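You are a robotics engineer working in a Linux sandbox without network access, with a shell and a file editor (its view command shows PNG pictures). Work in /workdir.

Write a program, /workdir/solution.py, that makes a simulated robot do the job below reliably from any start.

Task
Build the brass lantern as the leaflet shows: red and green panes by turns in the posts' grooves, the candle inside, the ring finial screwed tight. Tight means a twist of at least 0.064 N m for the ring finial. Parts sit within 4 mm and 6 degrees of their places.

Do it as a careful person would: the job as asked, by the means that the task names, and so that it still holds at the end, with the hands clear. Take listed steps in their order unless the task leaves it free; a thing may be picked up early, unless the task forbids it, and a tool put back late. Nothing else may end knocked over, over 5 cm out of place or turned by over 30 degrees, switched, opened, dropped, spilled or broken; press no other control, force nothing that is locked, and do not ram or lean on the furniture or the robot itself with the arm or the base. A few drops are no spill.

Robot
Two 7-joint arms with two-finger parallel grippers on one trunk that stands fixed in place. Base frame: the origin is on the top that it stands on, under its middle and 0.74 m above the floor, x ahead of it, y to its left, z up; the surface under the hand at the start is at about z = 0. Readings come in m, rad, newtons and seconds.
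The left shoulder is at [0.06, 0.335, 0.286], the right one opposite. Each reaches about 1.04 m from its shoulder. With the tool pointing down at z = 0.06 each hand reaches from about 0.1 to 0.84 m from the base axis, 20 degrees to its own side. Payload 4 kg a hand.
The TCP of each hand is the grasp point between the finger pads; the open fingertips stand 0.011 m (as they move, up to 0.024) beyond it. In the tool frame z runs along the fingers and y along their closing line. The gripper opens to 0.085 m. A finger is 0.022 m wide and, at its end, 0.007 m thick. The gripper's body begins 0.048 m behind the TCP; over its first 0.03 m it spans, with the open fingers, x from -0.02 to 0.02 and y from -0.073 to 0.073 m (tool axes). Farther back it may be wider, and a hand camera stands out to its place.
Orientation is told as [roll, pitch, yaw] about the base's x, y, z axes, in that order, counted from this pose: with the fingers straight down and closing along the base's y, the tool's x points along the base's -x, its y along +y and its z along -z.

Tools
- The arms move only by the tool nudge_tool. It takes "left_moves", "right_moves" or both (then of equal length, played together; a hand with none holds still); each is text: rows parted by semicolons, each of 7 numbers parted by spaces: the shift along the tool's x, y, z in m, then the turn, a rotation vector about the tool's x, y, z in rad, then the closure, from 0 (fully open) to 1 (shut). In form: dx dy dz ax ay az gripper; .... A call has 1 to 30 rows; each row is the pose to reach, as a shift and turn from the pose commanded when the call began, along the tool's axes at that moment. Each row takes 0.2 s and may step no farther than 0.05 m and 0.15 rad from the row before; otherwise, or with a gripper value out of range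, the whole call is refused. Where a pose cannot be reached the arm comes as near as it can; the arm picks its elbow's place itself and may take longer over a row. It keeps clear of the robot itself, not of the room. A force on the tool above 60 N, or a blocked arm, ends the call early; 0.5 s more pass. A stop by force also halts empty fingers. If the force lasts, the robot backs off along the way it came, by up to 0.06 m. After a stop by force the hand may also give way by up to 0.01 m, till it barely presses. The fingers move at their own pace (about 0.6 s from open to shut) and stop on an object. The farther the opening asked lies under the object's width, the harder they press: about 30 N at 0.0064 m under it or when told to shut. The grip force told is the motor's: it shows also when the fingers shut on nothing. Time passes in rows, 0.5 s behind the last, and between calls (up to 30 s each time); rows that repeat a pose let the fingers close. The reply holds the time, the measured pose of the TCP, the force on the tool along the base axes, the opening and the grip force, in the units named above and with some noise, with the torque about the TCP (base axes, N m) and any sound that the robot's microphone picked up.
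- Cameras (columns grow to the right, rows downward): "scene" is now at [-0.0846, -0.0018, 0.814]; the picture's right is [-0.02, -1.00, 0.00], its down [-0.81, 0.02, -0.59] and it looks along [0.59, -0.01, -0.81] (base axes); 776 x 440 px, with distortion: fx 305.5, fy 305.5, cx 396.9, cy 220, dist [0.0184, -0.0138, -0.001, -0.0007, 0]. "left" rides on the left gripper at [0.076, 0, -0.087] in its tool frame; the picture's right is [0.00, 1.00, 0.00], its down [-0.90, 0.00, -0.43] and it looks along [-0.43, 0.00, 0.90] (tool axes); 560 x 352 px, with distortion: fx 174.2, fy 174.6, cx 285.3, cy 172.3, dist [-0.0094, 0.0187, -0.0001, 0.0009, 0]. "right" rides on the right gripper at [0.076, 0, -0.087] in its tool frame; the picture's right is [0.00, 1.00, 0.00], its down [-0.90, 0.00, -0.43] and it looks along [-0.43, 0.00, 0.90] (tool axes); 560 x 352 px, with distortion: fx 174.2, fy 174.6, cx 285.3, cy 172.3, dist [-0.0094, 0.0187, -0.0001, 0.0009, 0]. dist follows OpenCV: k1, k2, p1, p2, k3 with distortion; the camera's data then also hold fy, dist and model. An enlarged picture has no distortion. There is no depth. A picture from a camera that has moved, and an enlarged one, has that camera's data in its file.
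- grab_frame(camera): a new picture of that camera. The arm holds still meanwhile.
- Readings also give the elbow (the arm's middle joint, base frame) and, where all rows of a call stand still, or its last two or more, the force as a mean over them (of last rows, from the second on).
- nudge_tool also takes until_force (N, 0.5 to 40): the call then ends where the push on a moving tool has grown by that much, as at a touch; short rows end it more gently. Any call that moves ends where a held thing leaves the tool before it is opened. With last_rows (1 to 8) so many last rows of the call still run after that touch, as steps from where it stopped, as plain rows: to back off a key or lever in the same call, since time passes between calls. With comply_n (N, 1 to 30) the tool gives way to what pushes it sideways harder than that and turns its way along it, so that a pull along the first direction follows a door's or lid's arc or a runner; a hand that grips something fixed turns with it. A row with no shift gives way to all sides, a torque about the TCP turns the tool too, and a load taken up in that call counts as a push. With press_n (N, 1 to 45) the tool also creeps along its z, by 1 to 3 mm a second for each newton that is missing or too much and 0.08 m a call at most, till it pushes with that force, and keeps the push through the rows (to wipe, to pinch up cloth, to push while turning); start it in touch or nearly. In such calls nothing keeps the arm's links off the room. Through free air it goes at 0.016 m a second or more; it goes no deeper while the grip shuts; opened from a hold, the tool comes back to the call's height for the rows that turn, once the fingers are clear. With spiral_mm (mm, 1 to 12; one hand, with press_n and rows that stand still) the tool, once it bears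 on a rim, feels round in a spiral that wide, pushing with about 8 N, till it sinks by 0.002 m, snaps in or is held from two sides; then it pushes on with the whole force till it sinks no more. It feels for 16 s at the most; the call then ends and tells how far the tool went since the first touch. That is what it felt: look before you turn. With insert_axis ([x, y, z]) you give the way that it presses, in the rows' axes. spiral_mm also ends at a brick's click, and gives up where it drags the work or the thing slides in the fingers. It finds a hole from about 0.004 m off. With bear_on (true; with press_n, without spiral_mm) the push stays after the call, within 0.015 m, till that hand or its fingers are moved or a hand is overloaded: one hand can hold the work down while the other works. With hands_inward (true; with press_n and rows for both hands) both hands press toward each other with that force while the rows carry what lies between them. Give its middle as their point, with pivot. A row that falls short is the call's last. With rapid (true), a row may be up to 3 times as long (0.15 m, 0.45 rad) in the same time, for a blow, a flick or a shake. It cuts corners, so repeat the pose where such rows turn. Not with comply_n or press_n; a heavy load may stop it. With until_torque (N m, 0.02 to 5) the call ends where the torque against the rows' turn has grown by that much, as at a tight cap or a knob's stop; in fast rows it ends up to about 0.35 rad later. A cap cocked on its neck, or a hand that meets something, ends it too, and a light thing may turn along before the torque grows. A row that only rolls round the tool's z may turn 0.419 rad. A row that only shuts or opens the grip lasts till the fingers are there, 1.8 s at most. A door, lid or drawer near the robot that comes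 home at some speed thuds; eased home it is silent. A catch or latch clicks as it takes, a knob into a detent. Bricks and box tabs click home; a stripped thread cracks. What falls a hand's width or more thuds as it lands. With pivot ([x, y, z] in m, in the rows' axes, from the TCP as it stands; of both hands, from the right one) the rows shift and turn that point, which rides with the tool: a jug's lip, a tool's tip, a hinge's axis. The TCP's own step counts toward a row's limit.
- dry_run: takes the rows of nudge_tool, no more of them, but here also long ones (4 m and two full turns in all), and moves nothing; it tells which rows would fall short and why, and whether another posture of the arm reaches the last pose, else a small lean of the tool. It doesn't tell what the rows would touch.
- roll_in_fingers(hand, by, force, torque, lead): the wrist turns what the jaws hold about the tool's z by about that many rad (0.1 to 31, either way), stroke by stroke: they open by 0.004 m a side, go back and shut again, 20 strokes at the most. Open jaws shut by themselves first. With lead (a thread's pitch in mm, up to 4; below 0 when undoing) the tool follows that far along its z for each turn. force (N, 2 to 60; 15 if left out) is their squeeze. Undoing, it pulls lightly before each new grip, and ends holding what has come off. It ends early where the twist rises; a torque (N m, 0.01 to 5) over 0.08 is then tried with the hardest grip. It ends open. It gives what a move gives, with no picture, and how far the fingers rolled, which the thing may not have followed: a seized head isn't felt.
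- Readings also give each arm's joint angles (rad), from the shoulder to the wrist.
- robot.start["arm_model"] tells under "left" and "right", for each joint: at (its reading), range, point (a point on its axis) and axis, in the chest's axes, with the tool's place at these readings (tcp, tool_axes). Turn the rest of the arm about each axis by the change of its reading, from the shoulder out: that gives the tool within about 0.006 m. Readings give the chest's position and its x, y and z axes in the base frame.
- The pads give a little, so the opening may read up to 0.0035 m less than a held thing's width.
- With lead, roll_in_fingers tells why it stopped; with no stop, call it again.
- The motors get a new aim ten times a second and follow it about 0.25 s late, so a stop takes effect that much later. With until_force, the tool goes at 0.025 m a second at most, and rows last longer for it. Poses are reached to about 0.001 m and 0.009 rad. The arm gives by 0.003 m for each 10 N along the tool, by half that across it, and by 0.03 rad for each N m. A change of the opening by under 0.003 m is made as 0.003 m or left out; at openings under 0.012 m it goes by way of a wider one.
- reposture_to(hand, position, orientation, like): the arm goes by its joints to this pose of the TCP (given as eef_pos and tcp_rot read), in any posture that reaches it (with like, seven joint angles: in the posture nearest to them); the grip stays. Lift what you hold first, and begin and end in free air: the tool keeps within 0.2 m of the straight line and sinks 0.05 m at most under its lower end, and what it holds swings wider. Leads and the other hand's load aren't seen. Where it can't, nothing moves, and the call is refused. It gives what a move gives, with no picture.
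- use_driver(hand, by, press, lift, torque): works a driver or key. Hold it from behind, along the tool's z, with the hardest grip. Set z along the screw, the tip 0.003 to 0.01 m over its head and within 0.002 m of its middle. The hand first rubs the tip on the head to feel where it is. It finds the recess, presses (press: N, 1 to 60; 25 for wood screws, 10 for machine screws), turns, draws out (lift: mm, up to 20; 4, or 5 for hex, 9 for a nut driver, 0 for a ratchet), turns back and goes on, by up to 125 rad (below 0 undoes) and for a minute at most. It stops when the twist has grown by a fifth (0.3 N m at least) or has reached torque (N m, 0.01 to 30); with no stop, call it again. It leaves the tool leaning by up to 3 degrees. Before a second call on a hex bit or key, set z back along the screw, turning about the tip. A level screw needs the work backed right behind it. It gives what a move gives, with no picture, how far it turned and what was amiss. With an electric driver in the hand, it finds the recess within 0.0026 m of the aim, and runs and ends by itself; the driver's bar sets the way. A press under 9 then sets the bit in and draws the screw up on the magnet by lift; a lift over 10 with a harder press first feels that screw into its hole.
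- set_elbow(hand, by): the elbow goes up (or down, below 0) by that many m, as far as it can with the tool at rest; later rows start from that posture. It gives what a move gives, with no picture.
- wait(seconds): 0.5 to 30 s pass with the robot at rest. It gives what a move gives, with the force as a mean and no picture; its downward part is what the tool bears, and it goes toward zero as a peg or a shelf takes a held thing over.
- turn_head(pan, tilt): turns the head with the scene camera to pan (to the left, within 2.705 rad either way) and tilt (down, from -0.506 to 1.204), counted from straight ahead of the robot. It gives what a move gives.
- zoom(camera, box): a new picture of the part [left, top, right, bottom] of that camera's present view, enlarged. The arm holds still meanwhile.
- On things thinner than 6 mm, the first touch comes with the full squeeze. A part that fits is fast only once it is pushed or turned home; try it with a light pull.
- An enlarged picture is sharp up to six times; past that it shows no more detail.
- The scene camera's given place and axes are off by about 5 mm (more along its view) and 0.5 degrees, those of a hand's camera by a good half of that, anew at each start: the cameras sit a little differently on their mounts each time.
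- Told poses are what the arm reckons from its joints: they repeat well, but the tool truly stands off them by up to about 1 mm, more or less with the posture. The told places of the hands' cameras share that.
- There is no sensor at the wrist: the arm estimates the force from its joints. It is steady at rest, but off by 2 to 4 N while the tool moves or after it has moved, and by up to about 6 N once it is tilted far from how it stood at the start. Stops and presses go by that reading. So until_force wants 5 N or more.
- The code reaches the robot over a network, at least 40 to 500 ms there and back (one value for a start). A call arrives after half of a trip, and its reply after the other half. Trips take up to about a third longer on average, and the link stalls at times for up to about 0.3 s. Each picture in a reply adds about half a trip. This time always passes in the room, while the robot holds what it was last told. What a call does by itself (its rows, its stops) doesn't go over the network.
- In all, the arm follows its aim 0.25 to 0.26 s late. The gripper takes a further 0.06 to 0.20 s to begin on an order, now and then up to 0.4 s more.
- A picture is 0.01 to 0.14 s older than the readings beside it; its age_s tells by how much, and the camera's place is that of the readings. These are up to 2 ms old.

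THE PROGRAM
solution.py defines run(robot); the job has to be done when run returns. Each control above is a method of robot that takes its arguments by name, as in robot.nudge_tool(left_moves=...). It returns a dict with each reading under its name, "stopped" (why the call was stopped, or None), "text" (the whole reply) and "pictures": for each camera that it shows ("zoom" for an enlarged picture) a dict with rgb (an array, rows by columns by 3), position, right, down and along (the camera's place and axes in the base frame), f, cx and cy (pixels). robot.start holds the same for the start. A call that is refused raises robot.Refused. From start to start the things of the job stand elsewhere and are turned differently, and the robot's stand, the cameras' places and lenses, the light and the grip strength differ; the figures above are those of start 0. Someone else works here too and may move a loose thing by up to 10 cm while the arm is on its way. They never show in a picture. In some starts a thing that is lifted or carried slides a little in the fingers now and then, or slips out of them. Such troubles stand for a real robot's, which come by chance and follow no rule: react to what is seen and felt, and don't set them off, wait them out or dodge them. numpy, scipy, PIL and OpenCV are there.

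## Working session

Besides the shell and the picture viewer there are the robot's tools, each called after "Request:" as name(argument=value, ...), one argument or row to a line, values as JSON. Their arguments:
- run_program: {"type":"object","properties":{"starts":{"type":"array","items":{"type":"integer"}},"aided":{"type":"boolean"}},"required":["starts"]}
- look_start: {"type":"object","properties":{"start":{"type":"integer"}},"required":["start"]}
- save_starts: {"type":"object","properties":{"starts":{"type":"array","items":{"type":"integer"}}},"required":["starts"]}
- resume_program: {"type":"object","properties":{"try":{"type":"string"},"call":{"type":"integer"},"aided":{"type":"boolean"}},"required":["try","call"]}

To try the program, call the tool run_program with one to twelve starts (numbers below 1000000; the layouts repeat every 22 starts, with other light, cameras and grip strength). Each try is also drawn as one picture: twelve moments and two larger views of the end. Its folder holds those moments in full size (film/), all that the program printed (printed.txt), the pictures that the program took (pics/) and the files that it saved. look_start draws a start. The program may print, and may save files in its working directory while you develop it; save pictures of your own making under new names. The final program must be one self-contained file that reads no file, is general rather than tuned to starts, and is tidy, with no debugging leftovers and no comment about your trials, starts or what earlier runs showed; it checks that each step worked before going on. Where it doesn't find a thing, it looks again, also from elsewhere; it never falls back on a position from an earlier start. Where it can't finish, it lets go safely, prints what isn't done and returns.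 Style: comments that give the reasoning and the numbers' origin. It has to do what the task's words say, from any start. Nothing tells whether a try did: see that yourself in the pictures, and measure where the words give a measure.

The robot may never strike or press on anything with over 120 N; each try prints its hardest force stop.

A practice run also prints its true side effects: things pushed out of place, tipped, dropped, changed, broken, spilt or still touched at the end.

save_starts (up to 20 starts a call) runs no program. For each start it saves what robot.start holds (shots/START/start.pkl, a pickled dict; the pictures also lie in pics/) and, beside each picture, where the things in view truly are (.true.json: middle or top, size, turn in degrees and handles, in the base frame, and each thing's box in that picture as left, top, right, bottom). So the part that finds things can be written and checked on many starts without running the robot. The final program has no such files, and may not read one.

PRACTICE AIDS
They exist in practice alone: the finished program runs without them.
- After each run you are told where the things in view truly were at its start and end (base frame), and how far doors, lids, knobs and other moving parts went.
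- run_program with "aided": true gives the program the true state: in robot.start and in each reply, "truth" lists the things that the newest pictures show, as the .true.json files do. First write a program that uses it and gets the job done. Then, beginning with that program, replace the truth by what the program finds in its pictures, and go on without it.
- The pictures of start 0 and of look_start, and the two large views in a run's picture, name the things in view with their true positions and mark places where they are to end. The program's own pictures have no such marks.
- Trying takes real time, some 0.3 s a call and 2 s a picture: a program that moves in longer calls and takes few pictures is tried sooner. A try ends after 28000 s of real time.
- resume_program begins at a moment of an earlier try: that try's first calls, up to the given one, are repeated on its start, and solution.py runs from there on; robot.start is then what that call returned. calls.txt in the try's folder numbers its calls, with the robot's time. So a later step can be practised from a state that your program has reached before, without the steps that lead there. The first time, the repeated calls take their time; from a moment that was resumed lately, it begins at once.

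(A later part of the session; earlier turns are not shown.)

```bash
cd /workdir; cat dev/src/d_hand.py
```

```text
# ------------------------------------------------------------------------------------- hands

DOWN = np.diag([-1.0, 1.0, -1.0, 1.0])  # the tool's axes at roll, pitch and yaw 0
OPEN = 0.085
PITCH = 0.001  # of the finial's thread


def tool(place, yaw, lean=(0, 0, 0)):
    """The tool pointing down, turned by `yaw`, then leant over by a level rotation vector."""
    return pose(place, lean) @ turn(yaw) @ DOWN


def split(T):
    lean = swing(UP, -T[:3, 2])
    return T[:3, 3], yaw_of(pose(rotation=-lean) @ T @ DOWN), lean


class Load:
    """What a hand holds: the part, its pose in the tool's frame, and where it can be put back."""

    def __init__(self, part, held, width, source):
        self.part, self.held, self.width, self.source = part, held, width, source


class Hand:
    """One arm with its gripper and its camera."""

    def __init__(self, robot, name):
        self.robot, self.name = robot, name
        self.side = 1 if name == "left" else -1
        self.shoulder = np.array([0.06, 0.335 * self.side, 0.286])
        self.fix = np.eye(4)     # from the camera's told pose to its true one
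        self.mount = np.eye(4)   # the camera's told pose on the tool
        self.offset = np.eye(4)  # from the tool's readings to the frame in which the camera's place is told
        self.pairs = []          # (the tool's reading, the camera's told pose) at each picture
        self.opening = OPEN
        self.load = None
        self.skyline = 0.13      # the top of the tallest thing on its ways: at first the posts
        self.read(robot.start)
        self.lens = View(robot.grab_frame(camera=name)["pictures"][name])
        self.relate(self.lens)

    def read(self, reply):
        rotation = Rotation.from_euler("xyz", reply[self.name + "_tcp_rot"]).as_rotvec()
        self.reading = pose(reply[self.name + "_eef_pos"], rotation) @ DOWN
        self.T = self.offset @ self.reading
        self.width = reply[self.name + "_grip_width"]
        self.joints = reply[self.name + "_joint angles"]
        return reply

    def relate(self, view):
        """Notes where the tool stands at a picture.

        The camera's told place differs from the tool's reading by its mount, which turns with the
        tool, and by a level offset of about 1.5 mm, which does not. Least squares over all pictures
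        tell the two apart; a weak pull to zero keeps the offset there until the tool has turned.
        """
        self.pairs.append((self.reading, view.told))
        factors = [np.hstack([told[:3, :3], np.eye(3, 2)]) for _, told in self.pairs] + [0.1 * np.eye(2, 5, 3)]
        gaps = [(told - reading)[:3, 3] for reading, told in self.pairs] + [np.zeros(2)]
        x = np.linalg.lstsq(np.vstack(factors), np.concatenate(gaps), rcond=None)[0]
        rotation = rotation_of(np.mean([inv(reading) @ told for reading, told in self.pairs], 0))
        self.mount, self.offset = pose(rotation=rotation) @ pose(x[:3]), pose((*x[3:], 0))
        view.tool = self.T = view.told @ inv(self.mount)

    def easiest_yaw(self, T):
        """The last joint is in the middle of its range where the camera faces nearly away from the shoulder."""
        return np.arctan2(*(T[:3, 3] - self.shoulder)[1::-1]) + 2.87 * self.side

    def winding(self, T):
        """How far the last joint is turned at that pose (it can go 3.05 rad either way), and the yaw unwrapped."""
        yaw, middle = split(T)[1], self.easiest_yaw(T)
        return wrap(yaw - middle), middle + wrap(yaw - middle)

    def rows(self, steps):
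        rows = [(*D[:3, 3], *rotation_of(D), 1 - self.opening / OPEN) for D in steps]
        return {self.name + "_moves": ";".join(" ".join(f"{value:.5f}" for value in row) for row in rows)}

    def send(self, steps, **options):
        reply = self.read(self.robot.nudge_tool(**self.rows(steps), **options))
        if self.load and self.width < self.load.width / 2:
            load, self.load = self.load, None
            raise Slip(load.part, apply(self.T @ load.held, load.part.shape.middle))
        if any("out of reach" in key for key in reply):
            raise OutOfReach(f"the {self.name} hand cannot reach its aim")
        return reply

    def path(self, poses, pace, rest=0, turning=0.14):
        """Rows along straight lines through the poses, turning the way that the wrist can go."""
        rows, last = [], self.T
        for T in poses:
            a, b = (np.r_[split(P)[0], self.winding(P)[1], split(P)[2]] for P in (last, T))
            d = b - a
            n = int(max(norm(d[:3]) / pace, (abs(d[3]) + norm(d[4:])) / turning) + 0.999)
            rows += [tool(x[:3], x[3], x[4:]) for x in np.linspace(a, b, n + 1)[1:]] + [T] * rest
            last = T
        return rows

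    def go(self, *poses, pace=0.045):
        rows, start = self.path(poses, pace) or [self.T], self.T
        for k in range(0, len(rows), 30):
            stopped = self.send([inv(start) @ T for T in rows[k:k + 30]])["stopped"]
            if stopped:
                raise Mishap(f"the {self.name} hand was stopped: {stopped}")
            start = rows[k:k + 30][-1]

    def stretch(self, T):
        """From the shoulder to the wrist, which lies 0.31 m behind the TCP; the arm spans 0.735 m."""
        return apply(T, (0, 0, -0.31)) - self.shoulder

    def bend(self, T):
        """The angle between the tool and the forearm, with the elbow up; the wrist bends to 2.04 rad.

        The upper arm is 0.421 m long, the forearm 0.314 m.
        """
        arm = self.stretch(T)
        droop = np.arccos(np.clip((arm @ arm + 0.314 ** 2 - 0.421 ** 2) / (2 * 0.314 * norm(arm)), -1, 1))
        forearm = apply(pose(rotation=droop * unit(np.cross(UP, arm))), arm)
        return norm(swing(forearm, T[:3, 2]))

    def strain(self, T):
        """How awkward a pose is; it grows steeply near the end of the wrist's or the arm's range."""
        winding, length = abs(self.winding(T)[0]), norm(self.stretch(T))
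        beyond = 5 * (winding - 2.55), 10 * (self.bend(T) - 1.8), 40 * (length - 0.71), 40 * (0.32 - length)
        return 0.05 * winding + abs(length - 0.53) + np.maximum(beyond, 0).sum()

    def drawn_in(self, T):
        """The pose moved level toward the shoulder as far as need be to leave 2.5 cm of reach."""
        arm = self.stretch(T)
        excess = norm(arm[:2]) - np.sqrt(0.71 ** 2 - arm[2] ** 2)
        return pose(-max(excess, 0) * unit(arm * (1, 1, 0))) @ T

    def climb(self, T, height):
        """The way up from a pose: clear of its place, then upright, then inward if the arm is too short."""
        place, yaw, lean = split(T)
        way = []
        if norm(lean) > 0.15:
            way = [tool(place + 0.04 * UP, yaw, 0.8 * lean)]  # rising alone would bend the wrist further
            T = tool(place + 0.1 * UP, yaw)
            way.append(T)
        top = raised(T, lift(height))
        arm = self.stretch(T)
        room = np.sqrt(max(0.725 ** 2 - norm(arm[:2]) ** 2, 0)) - arm[2]
        return way + [lift(np.clip(room, 0, top[2, 3] - T[2, 3])) @ T, self.drawn_in(top)]

    def arch(self, start, end):
        """Up, across with the fingertips or their load 3 cm above everything, and down."""
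        hang = apply(self.load.held, self.load.part.shape.corners)[:, 2].max() if self.load else 0
        height = max(self.skyline + max(hang, 0.04) + 0.03, end[2, 3])
        return self.climb(start, height) + self.climb(end, height)[::-1] + [end]

    def travel(self, T, opening=None):
        self.opening = self.opening if opening is None else opening
        self.go(*self.arch(self.T, T))

    def withdraw(self):
        """Draws the open fingers back from what they were at, by 4 cm or as far as the arm can."""
        with suppress(OutOfReach):
            self.go(self.T @ lift(-0.04))

    def reaches(self, *poses):
        """Whether the arm could travel to the poses one after the other."""
        way = [T for a, b in zip((self.T,) + poses, poses) for T in self.arch(a, b)]
        reply = self.robot.dry_run(**self.rows([inv(self.T) @ T for T in self.path(way, 1, turning=1.2)]))
        return "every row is in reach" in reply["text"]

    def feel(self, *poses, force=7, pace=0.003):
        """Moves slowly through the poses; tells whether it touched something on the way.

        The force reading is off by up to 4 N in motion, hence the 7 N. The arm lags, so it rests
        for a row at each pose.
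        """
        length = sum(norm((b - a)[:3, 3]) for a, b in zip((self.T,) + poses, poses))
        rows = self.path(poses, max(pace, length / (30 - 3 * len(poses))), rest=1)
        return bool(self.send([inv(self.T) @ T for T in rows], until_force=force)["stopped"])

    def feel_round(self):
        """Presses lightly on a rim and circles until the load sinks in."""
        self.send([np.eye(4)] * 3, press_n=8, spiral_mm=3)

    def roll(self, turns):
        """Screws what is between the fingers, and ends open and unwound; tells whether the twist rose."""
        self.load = None
        reply = self.read(self.robot.roll_in_fingers(hand=self.name, by=2 * PI * turns, force=15, torque=0.1,
                                                     lead=np.sign(turns) * PITCH / MM))
        self.opening = max(self.width, 0.042)
        self.send([turn(angle) for angle in np.linspace(0, self.joints[6], 10)])
        return bool(reply["stopped"])

    def grip(self, opening):
        self.opening, self.load = opening, None
        self.send([np.eye(4)])

    def look(self, points, margin=0.01):
        """An enlarged picture that takes in the points; its .tool is where the tool then stands."""
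        lens = self.lens
        seen = apply(inv(self.T @ self.mount @ self.fix), np.atleast_2d(points))
        pixels, border = lens.pixels(seen), lens.f * margin / max(seen[:, 2].min(), 0.05)
        low, high = pixels.min(0) - border, pixels.max(0) + border
        half = lens.size * np.clip(((high - low) / lens.size).max(), 1 / 6, 0.98) / 2
        middle = np.clip((low + high) / 2, half, lens.size - half)
        box = [round(value) for value in (*(middle - half), *(middle + half))]
        view = View(self.robot.zoom(camera=self.name, box=box)["pictures"]["zoom"], self.fix)
        self.relate(view)
        view.blockers = [(draw_fingers(round(self.width / MM)), view.tool)]
        return view
```

```bash
cd /workdir; sed -n 1,520p dev/src/e_job.py
```

```text
# ------------------------------------------------------------------------------------- parts

def spun(poses, period, step):
    return [turn(angle) @ T for T in poses for angle in np.arange(0, period - 1e-6, step)]


def turned(T, pivot, rotations):
    """The pose turned about a point by each of the rotation vectors."""
    return [pose(pivot, rotation) @ pose(-pivot) @ T for rotation in rotations]


def lying(radius, middle):
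    """On its side, with its top toward +x and its own x upward."""
    return pose((0, 0, radius), (0, PI / 2, 0)) @ lift(-middle) @ turn(PI)


def lies(T):
    return tilt_of(T) > 1


def face_up(T):
    """The pose rolled about its axis to have its x upward, like `lying`."""
    return T @ turn(np.arctan2(T[2, 1], T[2, 0]))


def askew(T):
    """In its rack a post or pane leans by 3 degrees at most."""
    return tilt_of(T) > np.radians(7)


def toppled(shape, tilts, rolls, heights):
    """The shape rolled about its axis and tilted (degrees), over the origin, with its lowest corner at the heights."""
    poses = [pose(rotation=(0, tilt, 0)) @ turn(roll) for tilt, roll in np.radians(list(product(tilts, rolls)))]
    return [pose((*-apply(T, shape.middle)[:2], height - apply(T, shape.corners)[:, 2].min())) @ T
            for T, height in product(poses, heights)]


def ends(part, T):
    """The pose, and the pose end for end."""
    return [T, T @ pose(part.shape.top, (PI, 0, 0))]


def from_above(height, count, x=0.0, first=0.0):
    return [tool((x, 0, height), first + k * 2 * PI / count) for k in range(count)]


class Part:
    """A kind of part: how to spot it and how to take it.

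    `rests` pairs the shapes to search for with the poses in which it comes, `falls` with those in
    which it may lie after a fall. A fit on it scores at least `least`, which is three quarters of
    its usual score. The fingers, open by `opening`, take it from above at one of the `grasps`,
    where it is `width` wide. It enters its seat by `depth`. A short one that lies on its side is
    taken at its `waist`, so far from its foot.
    """

    def __init__(self, shape, rests, falls=(), least=0, grasps=(), width=0, opening=OPEN, depth=0, waist=0):
        self.shape, self.name, self.rests, self.falls = shape, shape.name, list(rests), list(falls)
        self.least, self.grasps, self.width, self.opening = least, grasps, width, opening
        self.depth, self.waist = depth, waist
        self.racked = shape.top[2] > 0.09  # posts and panes cannot stand by themselves

    def side_grasp(self, angle):
        """For the part as `lying` has it: the tool at that angle to its axis, the camera toward its top.

        The fingertips' lowest corner stays 1.5 mm above what a round part lies on.
        """
        beyond = (self.width / 2 - 0.0015 - 0.011 * abs(np.cos(angle))) / np.sin(angle)
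        return tool((0, 0, self.waist), 0, (0, angle, 0)) @ lift(beyond - finger_reach(self.width))


# Loose parts lie on the table or on a tray 8 mm high, or lean on a tray's edge; so the search is 4 mm up.
HALFWAY = lift(0.004)
BASE_PART = Part(BASE, [(BASE, spun([lift(0)], SIXTH, PI / 45))])
CUP_PART = Part(CUP, [(CUP, [HALFWAY] + spun([pose((0, 0, 0.006), (0.35, 0, 0))], 2 * PI, PI / 4))],
                [(CUP, spun([HALFWAY @ lying(0.015, 0.014)], 2 * PI, PI / 9))], 0.54,
                from_above(0.036, 24), width=0.030, opening=0.052, depth=0.008, waist=0.017)
CANDLE_PART = Part(CANDLE, [(draw_top("candle", "wax", ring(10.5, 61.5), 0), [HALFWAY]),
                            (CANDLE, spun([HALFWAY @ lying(0.0105, 0.03)], PI, PI / 18))], [], 0.6,
                   from_above(0.064, 24), width=0.021, opening=0.042, depth=0.0223, waist=0.04)
# A fallen post or pane may lean on its fellows, or lie across the holders and ribs, which are 14 mm high.
TILTS, HEIGHTS = (12, 22, 32, 43, 55, 67, 79, 90), (0.004, 0.018)
POST_FALLS = toppled(POST, TILTS, range(0, 360, 60), HEIGHTS[:1]) + toppled(POST, [90], range(0, 360, 60), HEIGHTS[1:])
POST_PART = Part(POST, [(POST, spun([lift(0.009)], 2 * PI, PI / 9))], [(POST, spun(POST_FALLS, 2 * PI, PI / 24))], 0.45,
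                 from_above(0.117, 2, -0.0016, PI / 2), width=0.0156, opening=0.034, depth=0.013)
PANE_FALLS = [T for tilts, rolls in ((TILTS, [90]), (TILTS[-3:], (68, 112)), ([90], (0, 22, 45)))
              for T in toppled(PANES["red"], tilts, rolls, HEIGHTS)]
PANE_PARTS = [Part(shape, [(draw_pane(colour, False), spun([lift(0.008)], PI, PI / 24))],
                   [(draw_pane(colour, False), spun(PANE_FALLS, 2 * PI, PI / 24))], 0.6,
                   from_above(0.105, 2), width=0.0032, opening=0.020, depth=0.104)
              for colour, shape in PANES.items()]
CROWN_PART = Part(CROWN, [(CROWN, spun([HALFWAY], SIXTH, PI / 45))], [], 0.45,
                  from_above(0.029, 6), width=0.080, depth=0.010)
ROOF_PART = Part(ROOF, [(ROOF, spun([HALFWAY], SIXTH, PI / 30))], [], 0.4,
                 from_above(0.083, 6), width=0.0225, opening=0.042, depth=0.0133)
FINIAL_PART = Part(FINIAL, [(draw_finial(True), spun([HALFWAY], PI, PI / 8) + spun(
    [HALFWAY @ lying(0.0139, 0.02) @ turn(roll) for roll in (0, -1, 1)], 2 * PI, PI / 9))], [], 0.45,
                   from_above(0.035, 24), width=0.0278, opening=0.050, depth=0.012, waist=0.02)

GOOD = 0.38  # a fit on the right thing scores 0.45 to 0.9, one on chance edges about 0.3
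CLEAR = 0.54  # in a survey, folds of cloth and the leaflet's drawings score up to about this
HOVER = 0.015  # a held part waits so far over its seat, in case it has slid down in the fingers
TWIST = 0.15  # N m: the 0.064 asked for, and room for the 0.05 by which the wrist's reading strays
SLANT = np.radians(65)  # a lying part is stood up with the tool 25 degrees off upright, then 25 off level

# How far a thing may be from where it is thought to be: three shifts, then three turns.
FIXED = (1e-5,) * 6
ON_TABLE = (0.005, 0.005, 0.0002, 0.002, 0.002, 0.03)
IN_RACK = (0.01, 0.01, 0.0005, 0.01, 0.01, 0.2)
LOOSE = (0.01, 0.01, 0.005, 0.2, 0.2, 0.2)
IN_SEAT = (0.002, 0.002, 0.001, 0.02, 0.02, 0.05)
HELD_FAST = (0.0005, 0.0008, 0.0005, 0.005, 0.005, 0.01)
HELD_SLID = (0.004, 0.001, 0.004, 0.01, 0.04, 0.02)
HELD_TOUCHED = (0.005, 0.001, 0.0005, 0.005, 0.008, 0.01)


class Piece:
    """A place in the lantern: the part for it, its seat on the base, and the pieces that form the seat."""

    def __init__(self, part, seat, bearers=()):
        self.part, self.shape, self.seat, self.bearers = part, part.shape, seat, bearers
        self.T = seat  # where it was last seen, on the base
        self.done = False


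def leaflet():
    """The pieces in the leaflet's order. The sockets lie 62 mm from the base's middle."""
    cup = Piece(CUP_PART, lift(0.012))
    candle = Piece(CANDLE_PART, lift(0.018), [cup])
    posts = [Piece(POST_PART, turn(k * SIXTH) @ pose((0.062, 0, 0.013))) for k in range(6)]
    between = pose((0.062 * np.cos(PI / 6), 0, 0.026)) @ turn(PI / 2)
    panes = [Piece(PANE_PARTS[k % 2], turn((k + 0.5) * SIXTH) @ between, [posts[k], posts[(k + 1) % 6]])
             for k in range(6)]
    crown = Piece(CROWN_PART, lift(0.120), posts)
    roof = Piece(ROOF_PART, lift(0.134), [crown])
    return [cup, candle, *posts, *panes, crown, roof, Piece(FINIAL_PART, lift(0.208), [roof])]


# --------------------------------------------------------------------------------------- job

class Job:
    def __init__(self, robot):
        self.robot = robot
        self.hands = self.left, self.right = Hand(robot, "left"), Hand(robot, "right")
        self.busy = self.left
        self.pieces = leaflet()
        self.base = {}      # its pose by hand, since the two arms' reckonings differ by 2 to 3 mm
        self.loose = {piece.part: [] for piece in self.pieces}  # by part: (score, pose) as last seen
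        self.lost_at = {}   # by part: the place near which to look for it first
        self.tried = []     # the tool's poses at all grasps begun so far
        self.attempt = 0    # how often the present step has failed
        self.rejected = []  # (part, place) of finds that a closer look did not bear out
        self.holders = []   # where the posts stood
        self.home = {}      # by part: an empty place in its rack
        self.shaken = False  # whether what is built has to be looked over
        self.astray = None   # the piece that was being fetched and has not been seen in its seat
        self.tight = self.straight = False

    # ---- the hands

    def use(self, hand):
        """One hand works at a time; the other waits at its side of the table."""
        if hand is not self.busy:
            self.park(self.busy)
        self.busy = hand
        return hand

    @staticmethod
    def park(hand):
        hand.travel(tool((0.45, 0.45 * hand.side, 0.33), PI), OPEN)

    def lantern(self, hand, without=None):
        """What is built so far as (shape, pose) in that hand's reckoning, the base first."""
        base = self.base[hand]
        return [(BASE, base)] + [(piece.shape, base @ piece.T) for piece in self.pieces
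                                 if piece.done and piece is not without]

    def things(self, hand):
        return self.lantern(hand) + [(part.shape, T) for part, finds in self.loose.items() for _, T in finds]

    def obstacles(self, hand):
        things = self.things(hand) + [(HOLDER, T) for T in self.holders]
        return np.vstack([apply(T, np.vstack([shape.points[::3], shape.corners])) for shape, T in things])

    def cost(self, hand, T, opening, obstacles):
        """The strain of a pose, and more for coming near other things or for having been tried before.

        Each mm under 12 mm of room counts 0.1, each under 2 mm counts 1.
        """
        own = apply(inv(T), obstacles)
        room = min(WRIST.clearance(own) - 0.008, draw_fingers(round(opening / MM)).clearance(own))
        tries = sum(norm((T - U)[:3, 3]) < 0.012 and norm((T - U)[:3, :3]) < 0.25 for U in self.tried)
        return hand.strain(T) + 100 * max(0.012 - room, 0) + 900 * max(0.002 - room, 0) + 0.4 * tries ** 2

    # ---- finding

    def survey(self, x, y):
        """Two pictures of the table round that place from 13 cm apart; gives them and the places in them."""
        hand = self.busy
        corners = [(x + dx, y + dy, 0.02) for dx in (-0.215, 0.2) for dy in (-0.22, 0.22)]
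        views = []
        for dx, dy in sorted(((0.02, -0.06), (-0.03, 0.06)), key=lambda d: abs(y + d[1] - hand.T[1, 3])):
            hand.travel(hand.drawn_in(tool((x + dx, y + dy, 0.33), PI)))
            views.append(hand.look(corners, 0))
        return views, grid((0.2, 0.24), 0.003) + (x, y, 0)

    def spot(self, views, shifts, part, rests, count):
        """The likeliest poses of a part in a survey's pictures as (score, pose), `count` of them at most.

        A place where a closer look found nothing counts less, and after a second time not at all.
        """
        def near(T, place):
            return norm(apply(T, part.shape.middle) - place) < 0.027

        finds = []
        for shape, poses in rests:
            for score, T in search(views, shape, poses, shifts, 0.003, 12 * count, coloured=True):
                doubts = sum(other is part and near(T, place) for other, place in self.rejected)
                if score > 0.42 and doubts < 2:
                    finds.append((score - 0.1 * doubts, T))
        kept = []
        for score, T in sorted(finds, key=lambda f: -f[0]):
            if not any(near(T, apply(U, part.shape.middle)) for _, U in kept):
                kept.append((score, T))
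        note("survey", part.name, [(round(float(s), 2), show(T)) for s, T in kept[:count + 1]])
        return kept[:count]

    def find_parts(self, x, y, parts, fallen=False):
        """Surveys round that place and notes where the parts are; what is known is left out of the search."""
        hand = self.use(self.left if y > 0 else self.right)
        views, shifts = self.survey(x, y)
        for part in parts:
            self.loose[part] = []
            for view, (shape, T) in product(views, self.things(hand)):
                view.ignore(shape, T)
            count = sum(piece.part is part and not piece.done for piece in self.pieces)
            self.loose[part] = self.spot(views, shifts, part, part.rests + part.falls * fallen, count)
            self.lost_at[part] = np.array([x, y, 0])
            for _, T in self.loose[part]: mark(views, part.shape, T)

    def look_for(self, part):
        """Looks where the part was lost, then to either side of that, then nearer to the robot."""
        x, y = np.clip(self.lost_at[part][:2], (0.47, -0.35), (0.55, 0.35))
        side = np.sign(y)
        for x, y in ((x, y), (0.53, y - 0.2 * side), (0.55, y + 0.15 * side), (0.38, 0.38 * side),
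                     (0.53, y - 0.5 * side), (0.38, -0.38 * side)):
            self.find_parts(x, y, [part], fallen=True)
            if self.loose[part]:
                return
        raise Trouble(f"no {part.name} is to be seen")

    def find_base(self):
        """The base's rough pose, turned as it was before if it has been seen before."""
        for y in (0.0, 0.15 * self.busy.side, -0.1 * self.busy.side):
            views, shifts = self.survey(0.55, y)
            for _, T in self.spot(views, shifts, BASE_PART, BASE_PART.rests, 1):
                return alike(BASE, T, next(iter(self.base.values()), T))
        raise Trouble("the base is not to be seen")

    @staticmethod
    def see_base(hand, rough):
        """A close picture of the base; gives it and the base's pose as that picture has it.

        The base may be 15 mm and 2 degrees off, and the camera 15 mm along its view, which is
        three times the error that is to be expected of it.
        """
        view = hand.look(apply(rough, BASE.corners), 0.015)
        poses = [pose(nearer * view.T[:3, 2]) @ rough @ turn(angle)
                 for nearer, angle in product(np.linspace(-0.015, 0.015, 11), np.linspace(-0.04, 0.04, 5))]
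        score, T = locate([view], BASE, rough, poses, grid(0.015, 0.0015), (0.015, 0.015, 0.015, 0.01, 0.01, 0.05))
        note("cal", round(score, 2), show(T))
        if score < GOOD:
            raise Trouble("the base is not where it was seen")
        return view, T

    def follow_base(self):
        """Finds the base anew after it has been moved."""
        hand, rough = self.busy, self.find_base()
        hand.travel(hand.drawn_in(tool(rough[:3, 3] + (-0.04, 0, 0.2), PI)))
        view, T = self.see_base(hand, rough)
        _, T = refine([view], BASE, rough, (0.02, 0.02) + ON_TABLE[2:], start=T)
        moved = T @ inv(self.base[hand])
        self.base = {hand: moved @ base for hand, base in self.base.items()}

    def calibrate(self, hand, rough):
        """Finds how the hand's camera truly sits, and the base, from pictures all round the base."""
        views, seen = [], []
        for shift, yaw in (((0, 0.1 * hand.side, 0.2), PI), ((0, -0.1 * hand.side, 0.2), PI), ((0, 0, 0.09), 1.4 * PI),
                           ((0, 0, 0.09), PI), ((0, 0, 0.09), 0.6 * PI), ((0.03, 0, 0.15), 0.12 * PI)):
            (hand.go if views else hand.travel)(hand.drawn_in(tool(rough[:3, 3] + shift, yaw * hand.side)))
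            view, T = self.see_base(hand, rough)
            views.append(view)
            seen.append(inv(view.T) @ T)
        # The unknowns are the base's pose and the camera's, which sits about 3 mm (more along its view)
        # and 0.3 degrees off its told place; the bounds are twice that.
        sigma = np.array([0.01, 0.01, 0.00002, 0.002, 0.002, 0.05, 0.006, 0.006, 0.01, 0.01, 0.01, 0.01])
        marks = hexagon(0.055, 0.02)

        def model(x, view):
            return inv(view.told @ pose(x[6:9], x[9:])) @ rough @ pose(x[:3], x[3:6])

        def misses(z):
            return np.concatenate([2 * (view.pixels(apply(model(z * sigma, view), marks))
                                        - view.pixels(apply(T, marks))).ravel() for view, T in zip(views, seen)] + [z])

        x = least_squares(misses, np.zeros(12), loss="soft_l1").x * sigma
        x, score = fit(views, BASE, model, sigma, (0.4, 0.3, 0.3), x)
        note("calibrated", hand.name, round(score, 2), (x * 1000).round(1), show(rough @ pose(x[:3], x[3:6])))
        if score < GOOD:
            raise Trouble("the pictures of the base do not agree")
        hand.fix, self.base[hand] = pose(x[6:9], x[9:]), rough @ pose(x[:3], x[3:6])

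    @staticmethod
    def settle(views, part, T, reach=0.006):
        """The best fit near a pose, as (score, pose); a lying part is also tried end for end."""
        shape, middle = part.shape, apply(T, part.shape.middle)
        turns = np.outer(np.linspace(-0.2, 0.2, 9), UP)
        if lies(T):
            poses = turned(T, middle, np.vstack([turns, turns + PI * UP]))
        elif part is POST_PART:  # from afar it does not show which way a post faces
            poses = turned(T, middle, np.outer(np.arange(-PI, PI, 0.1), UP))
        else:
            poses = turned(T, middle, turns if shape.period else grid(0.2, 0.2))
        sigma = IN_RACK if part.racked and len(views) == 1 else LOOSE
        if len(views) > 1:
            poses = [lift(h) @ U for U in poses for h in (-0.004, 0, 0.004)]
        finds = search(views, shape, poses, grid(reach, 0.0015), 0.0015)
        return max((refine(views, shape, U, sigma) for _, U in finds), key=lambda f: f[0])

    def believe(self, view, part, T):
        """Makes sure that the picture shows the part's edges and its colour at that pose."""
        score, _ = refine([view], part.shape, T, FIXED, (0.4,))
        outline = view.pixels(view.edges(part.shape, inv(view.T) @ T)[1])
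        tint = view.sample(view.tint(part.shape.colour), outline).mean() if len(outline) else 0
        note("believe", part.name, round(score, 2), "tint", round(float(tint), 2), show(T), T[:3, 2].round(2))
        mark([view], part.shape, T)
        if score < part.least or tint < 0.3:
            self.rejected.append((part, apply(T, part.shape.middle)))
            raise Trouble(f"the {part.name} is not where it was seen")

    def recognise(self, hand, part, T, yaw):
        """A closer picture from beside a short part tells how it lies; gives its pose and the view."""
        place = apply(T, part.shape.middle) * (1, 1, 0)
        high = tool(place + 0.19 * UP, yaw)
        sides = [high @ pose(shift) for shift in ((-0.08, 0, 0), (-0.03, 0.09, 0), (-0.03, -0.09, 0))]
        hand.travel(min(sides, key=lambda U: max(norm(hand.stretch(U)), 0.67)), part.opening)
        view = hand.look(apply(T, part.shape.corners), 0.03)
        finds = [find for shape, poses in part.falls + part.rests for flat in (False, True)
                 for find in search([view], shape, [U for U in poses if lies(U) == flat],
                                    grid(0.024, 0.003) + place, 0.003, 2, coloured=True)]
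        _, T = max((self.settle([view], part, U) for _, U in finds), key=lambda f: f[0], default=(0, T))
        self.believe(view, part, T)
        return T, view

    def measure(self, hand, part, T, yaw, views):
        """Goes close over the part and adds a last picture to the views; gives the part's pose."""
        shape = part.shape
        top = apply(T, shape.middle) + 0.02 * UP if lies(T) else apply(T, shape.top)
        over = tool(top + 0.045 * UP, yaw)
        if views:
            hand.go(raised(over, hand.T), over)
        else:
            hand.travel(over, part.opening)
        view = hand.look(apply(T, shape.corners), 0.015)
        _, T = self.settle(views + [view], part, T, 0.006 if views else 0.012)
        # The last picture must bear it out alone, since the part may just have been moved.
        self.believe(view, part, T)
        return T

    def study(self, hand, part, T):
        """Two close pictures of a short part that may lie on its side, from a side with room; gives its pose."""
        obstacles, place = self.obstacles(hand), apply(T, part.shape.middle) + 0.06 * UP
        yaw = min(np.arange(12) * PI / 6, key=lambda yaw: self.cost(hand, tool(place, yaw), part.opening, obstacles))
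        T, view = self.recognise(hand, part, T, yaw)
        return self.measure(hand, part, T, yaw, [view])

    def study_fallen(self, hand, part, place):
        """Finds a post or pane that stands, leans or lies within 7 cm of that place; gives its pose.

        The pictures are taken from both ends of the rack's slots, so that the other panes hide little.
        """
        place, views = place * (1, 1, 0), []
        along = yaw_of(self.home.get(part, turn(PI / 2))) if part in PANE_PARTS else PI / 2
        overs = [hand.drawn_in(tool(place + 0.18 * UP, yaw) @ pose((-0.03, 0, 0))) for yaw in (along, along + PI)]
        for over in sorted(overs, key=lambda U: abs(hand.winding(U)[1] - hand.winding(hand.T)[1])):
            hand.travel(over, OPEN)
            views.append(hand.look(place + ring(0.11, 0.03), 0))
        return self.fit_fallen(hand, views, part, place)

    def fit_fallen(self, hand, views, part, place):
        for view in views:
            view.count_glare(part.shape.colour)
            for shape, T in self.things(hand):
                view.ignore(shape, T)
        (shape, rests), (_, falls) = part.rests + part.falls

        def fitted(T):
            score, T = refine(views, shape, T, LOOSE, (2, 1.4, 1, 0.7, 0.5, 0.4))
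            return score + np.nansum([match(view, shape, T, np.zeros((1, 3)), 0.002, True) for view in views]), T

        finds = search(views, shape, rests + falls, grid(0.07, 0.004) + place, 0.004, 12, coloured=True)
        _, T = max((fitted(T) for _, T in finds), key=lambda f: f[0], default=(0, pose(place)))
        if part is POST_PART:  # which end is its foot, and which way it faces, shows only in a finer search
            ways = [U @ turn(roll) for U in ends(part, T) for roll in np.arange(0, 2 * PI, 0.2)]
            finds = search(views, shape, ways, grid(0.0046, 0.0015), 0.0015, 8)
            _, T = max((fitted(U) for _, U in finds), key=lambda f: f[0])
        note("fallen", part.name, [round(float(refine([view], shape, T, FIXED, (0.4,))[0]), 2) for view in views], "mid", (apply(T, shape.middle) * 1000).round(1), T[:3, 2].round(2), T[:3, 0].round(2))
        mark(views, shape, T)
        if refine(views, shape, T, FIXED, (0.4,))[0] < 0.8 * part.least:  # other things may hide some of it
            self.rejected.append((part, place))
            raise Trouble(f"the {part.name} is not where it fell")
        return T

    # ---- taking

    @staticmethod
    def shut(hand, part, T, width, play=0.002):
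        """Grips the part at T and checks the grip by its width, which the soft pads make up to 3.5 mm less."""
        opening = hand.opening
        hand.grip(0)
        note("gripped", hand.width, show(hand.T))
        if not max(width - 0.0015 - play, 0.0015) < hand.width < width + play:
            hand.grip(opening)
            raise Trouble(f"the fingers missed the {part.name}")
        hand.load = Load(part, inv(hand.T) @ T, hand.width, T)

    def take(self, hand, part, T, grasp):
        """Goes down over the part by feel and grips it; the fingers centre it as the grasp has it.

        A finger may come down on a tray's edge beside the part; 7.5 mm short still gives a grip.
        """
        aim = T @ grasp
        self.tried.append(aim)
        hand.go(aim @ lift(-0.03))
        short = (inv(hand.T) @ aim)[2, 3] if hand.feel(aim, pace=0.005) else 0
        if short > 0.0075:
            raise Trouble(f"the fingers met something on their way to the {part.name}")
        self.shut(hand, part, T, part.width)
        hand.load.held = lift(short) @ inv(grasp)

    def stand_up(self, hand, part, T):
        """Moves a short round part that lies on its side to a free place on the tray; gives its new pose.

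        The tool takes it leaning and sets it on its foot leaning the other way. Where the arm
        cannot lean like that, it first lays the part down again, turned to a better side.
        """
        obstacles, T = self.obstacles(hand), face_up(T)
        middle = np.mean([holder[:3, 3] for holder in self.holders], 0)
        # The tray's top reaches 0.16 m behind the posts' middle and 0.18 m to its right.
        spots = [middle * (1, 1, 0) + (x, y, 0.008)
                 for x, y in product(np.linspace(0.02, 0.13, 5), np.linspace(-0.15, 0.03, 7))]
        spots = [spot for spot in spots if norm((obstacles - spot)[:, :2], axis=1).min() > 0.035]

        def cost(pose_of_part, grasp):
            return self.cost(hand, pose_of_part @ grasp, part.opening, obstacles)

        slanted, square = part.side_grasp(SLANT), part.side_grasp(PI / 2)
        stands = [pose(spot) @ turn(heading) for spot in spots for heading in np.arange(16) * PI / 8]
        plans = sorted(((cost(T, slanted) + cost(U, slanted), slanted, U) for U in stands), key=lambda p: p[0])[:3]
        lays = sorted(((cost(U, slanted), U) for U in (S @ lying(part.width / 2, part.waist) for S in stands)),
                      key=lambda p: p[0])[:8]
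        # Laying it down first counts 2, as much as a bump: it is the way out, not the rule.
        plans += sorted(((2 + later + cost(T, grasp) + cost(U, grasp), grasp, U)
                         for later, U in lays for grasp in (square, square @ turn(PI))), key=lambda p: p[0])[:3]
        for price, grasp, goal in sorted(plans, key=lambda p: p[0]):
            note("plan", round(price, 2), grasp is slanted, show(goal))
            if hand.reaches(T @ grasp @ lift(-0.03), goal @ grasp):
                break
        else:
            raise Trouble(f"the {part.name} lies out of reach")
        self.tried += [T @ grasp, goal @ grasp]
        hand.travel(T @ grasp @ lift(-0.03))
        self.take(hand, part, T, grasp)
        return self.set_down(hand, goal, 0.012)

    @staticmethod
    def set_down(hand, T, height):
        """Lowers the load from that height onto a place by feel and lets go; gives the load's pose."""
        part, held = hand.load.part, hand.load.held
        goal = T @ inv(held)
        hand.travel(lift(height) @ goal)
        hand.feel(lift(0.7 * height) @ goal, lift(-0.012) @ goal, pace=0.002)
        if part.racked and hand.T[2, 3] > goal[2, 3] + 0.008:  # it stands on the rim of its holder
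            hand.feel_round()
            hand.feel(lift(goal[2, 3] - 0.012 - hand.T[2, 3]) @ hand.T)
        T = hand.T @ held
        note("set down", show(T))
        hand.grip(max(part.opening, hand.width + 0.012) if part.racked else part.opening)
        hand.withdraw()
        return T

    def raise_up(self, hand, part, T):
        """Stands a short part up if it lies, and makes sure of that; gives its pose."""
        for _ in range(4):
            T = self.study(hand, part, T)
            if not lies(T):
                return T
            T = self.stand_up(hand, part, T)
        raise Trouble(f"the {part.name} does not stand up")

    def ways_up(self, hand, part, fallen):
        """All ways to take up a fallen post or pane, as (extra price, its pose, grasp, width there, where it goes).

        A steep one is taken by its top as usual. A pane that leans on its neighbour leaves no room
        for that; it is taken by its edges and stood back in its rack. A flat one is taken across,
        near its foot, and held upright for the other hand.
        """
        if part is POST_PART:
            sides = [(fallen, inv(fallen) @ face_up(fallen), 0.02, 0.012)]
        else:  # by its edges, or by its faces if it stands on a long edge
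            sides = [(T, turn(k * PI / 2), *((0.05, 0.012) if k % 2 else (part.width, -0.005)))
                     for T in ends(part, fallen) for k in range(4)]
        for T, side, width, beyond in sides:
            def across(height, angle, spin):
                """The fingertips pass the part's axis by `beyond`; spun, the camera faces the foot."""
                grasp = tool(height * UP, 0, (0, np.radians(angle), 0)) @ turn(spin)
                return side @ grasp @ lift(beyond - finger_reach(width))

            for grasp in part.grasps:
```

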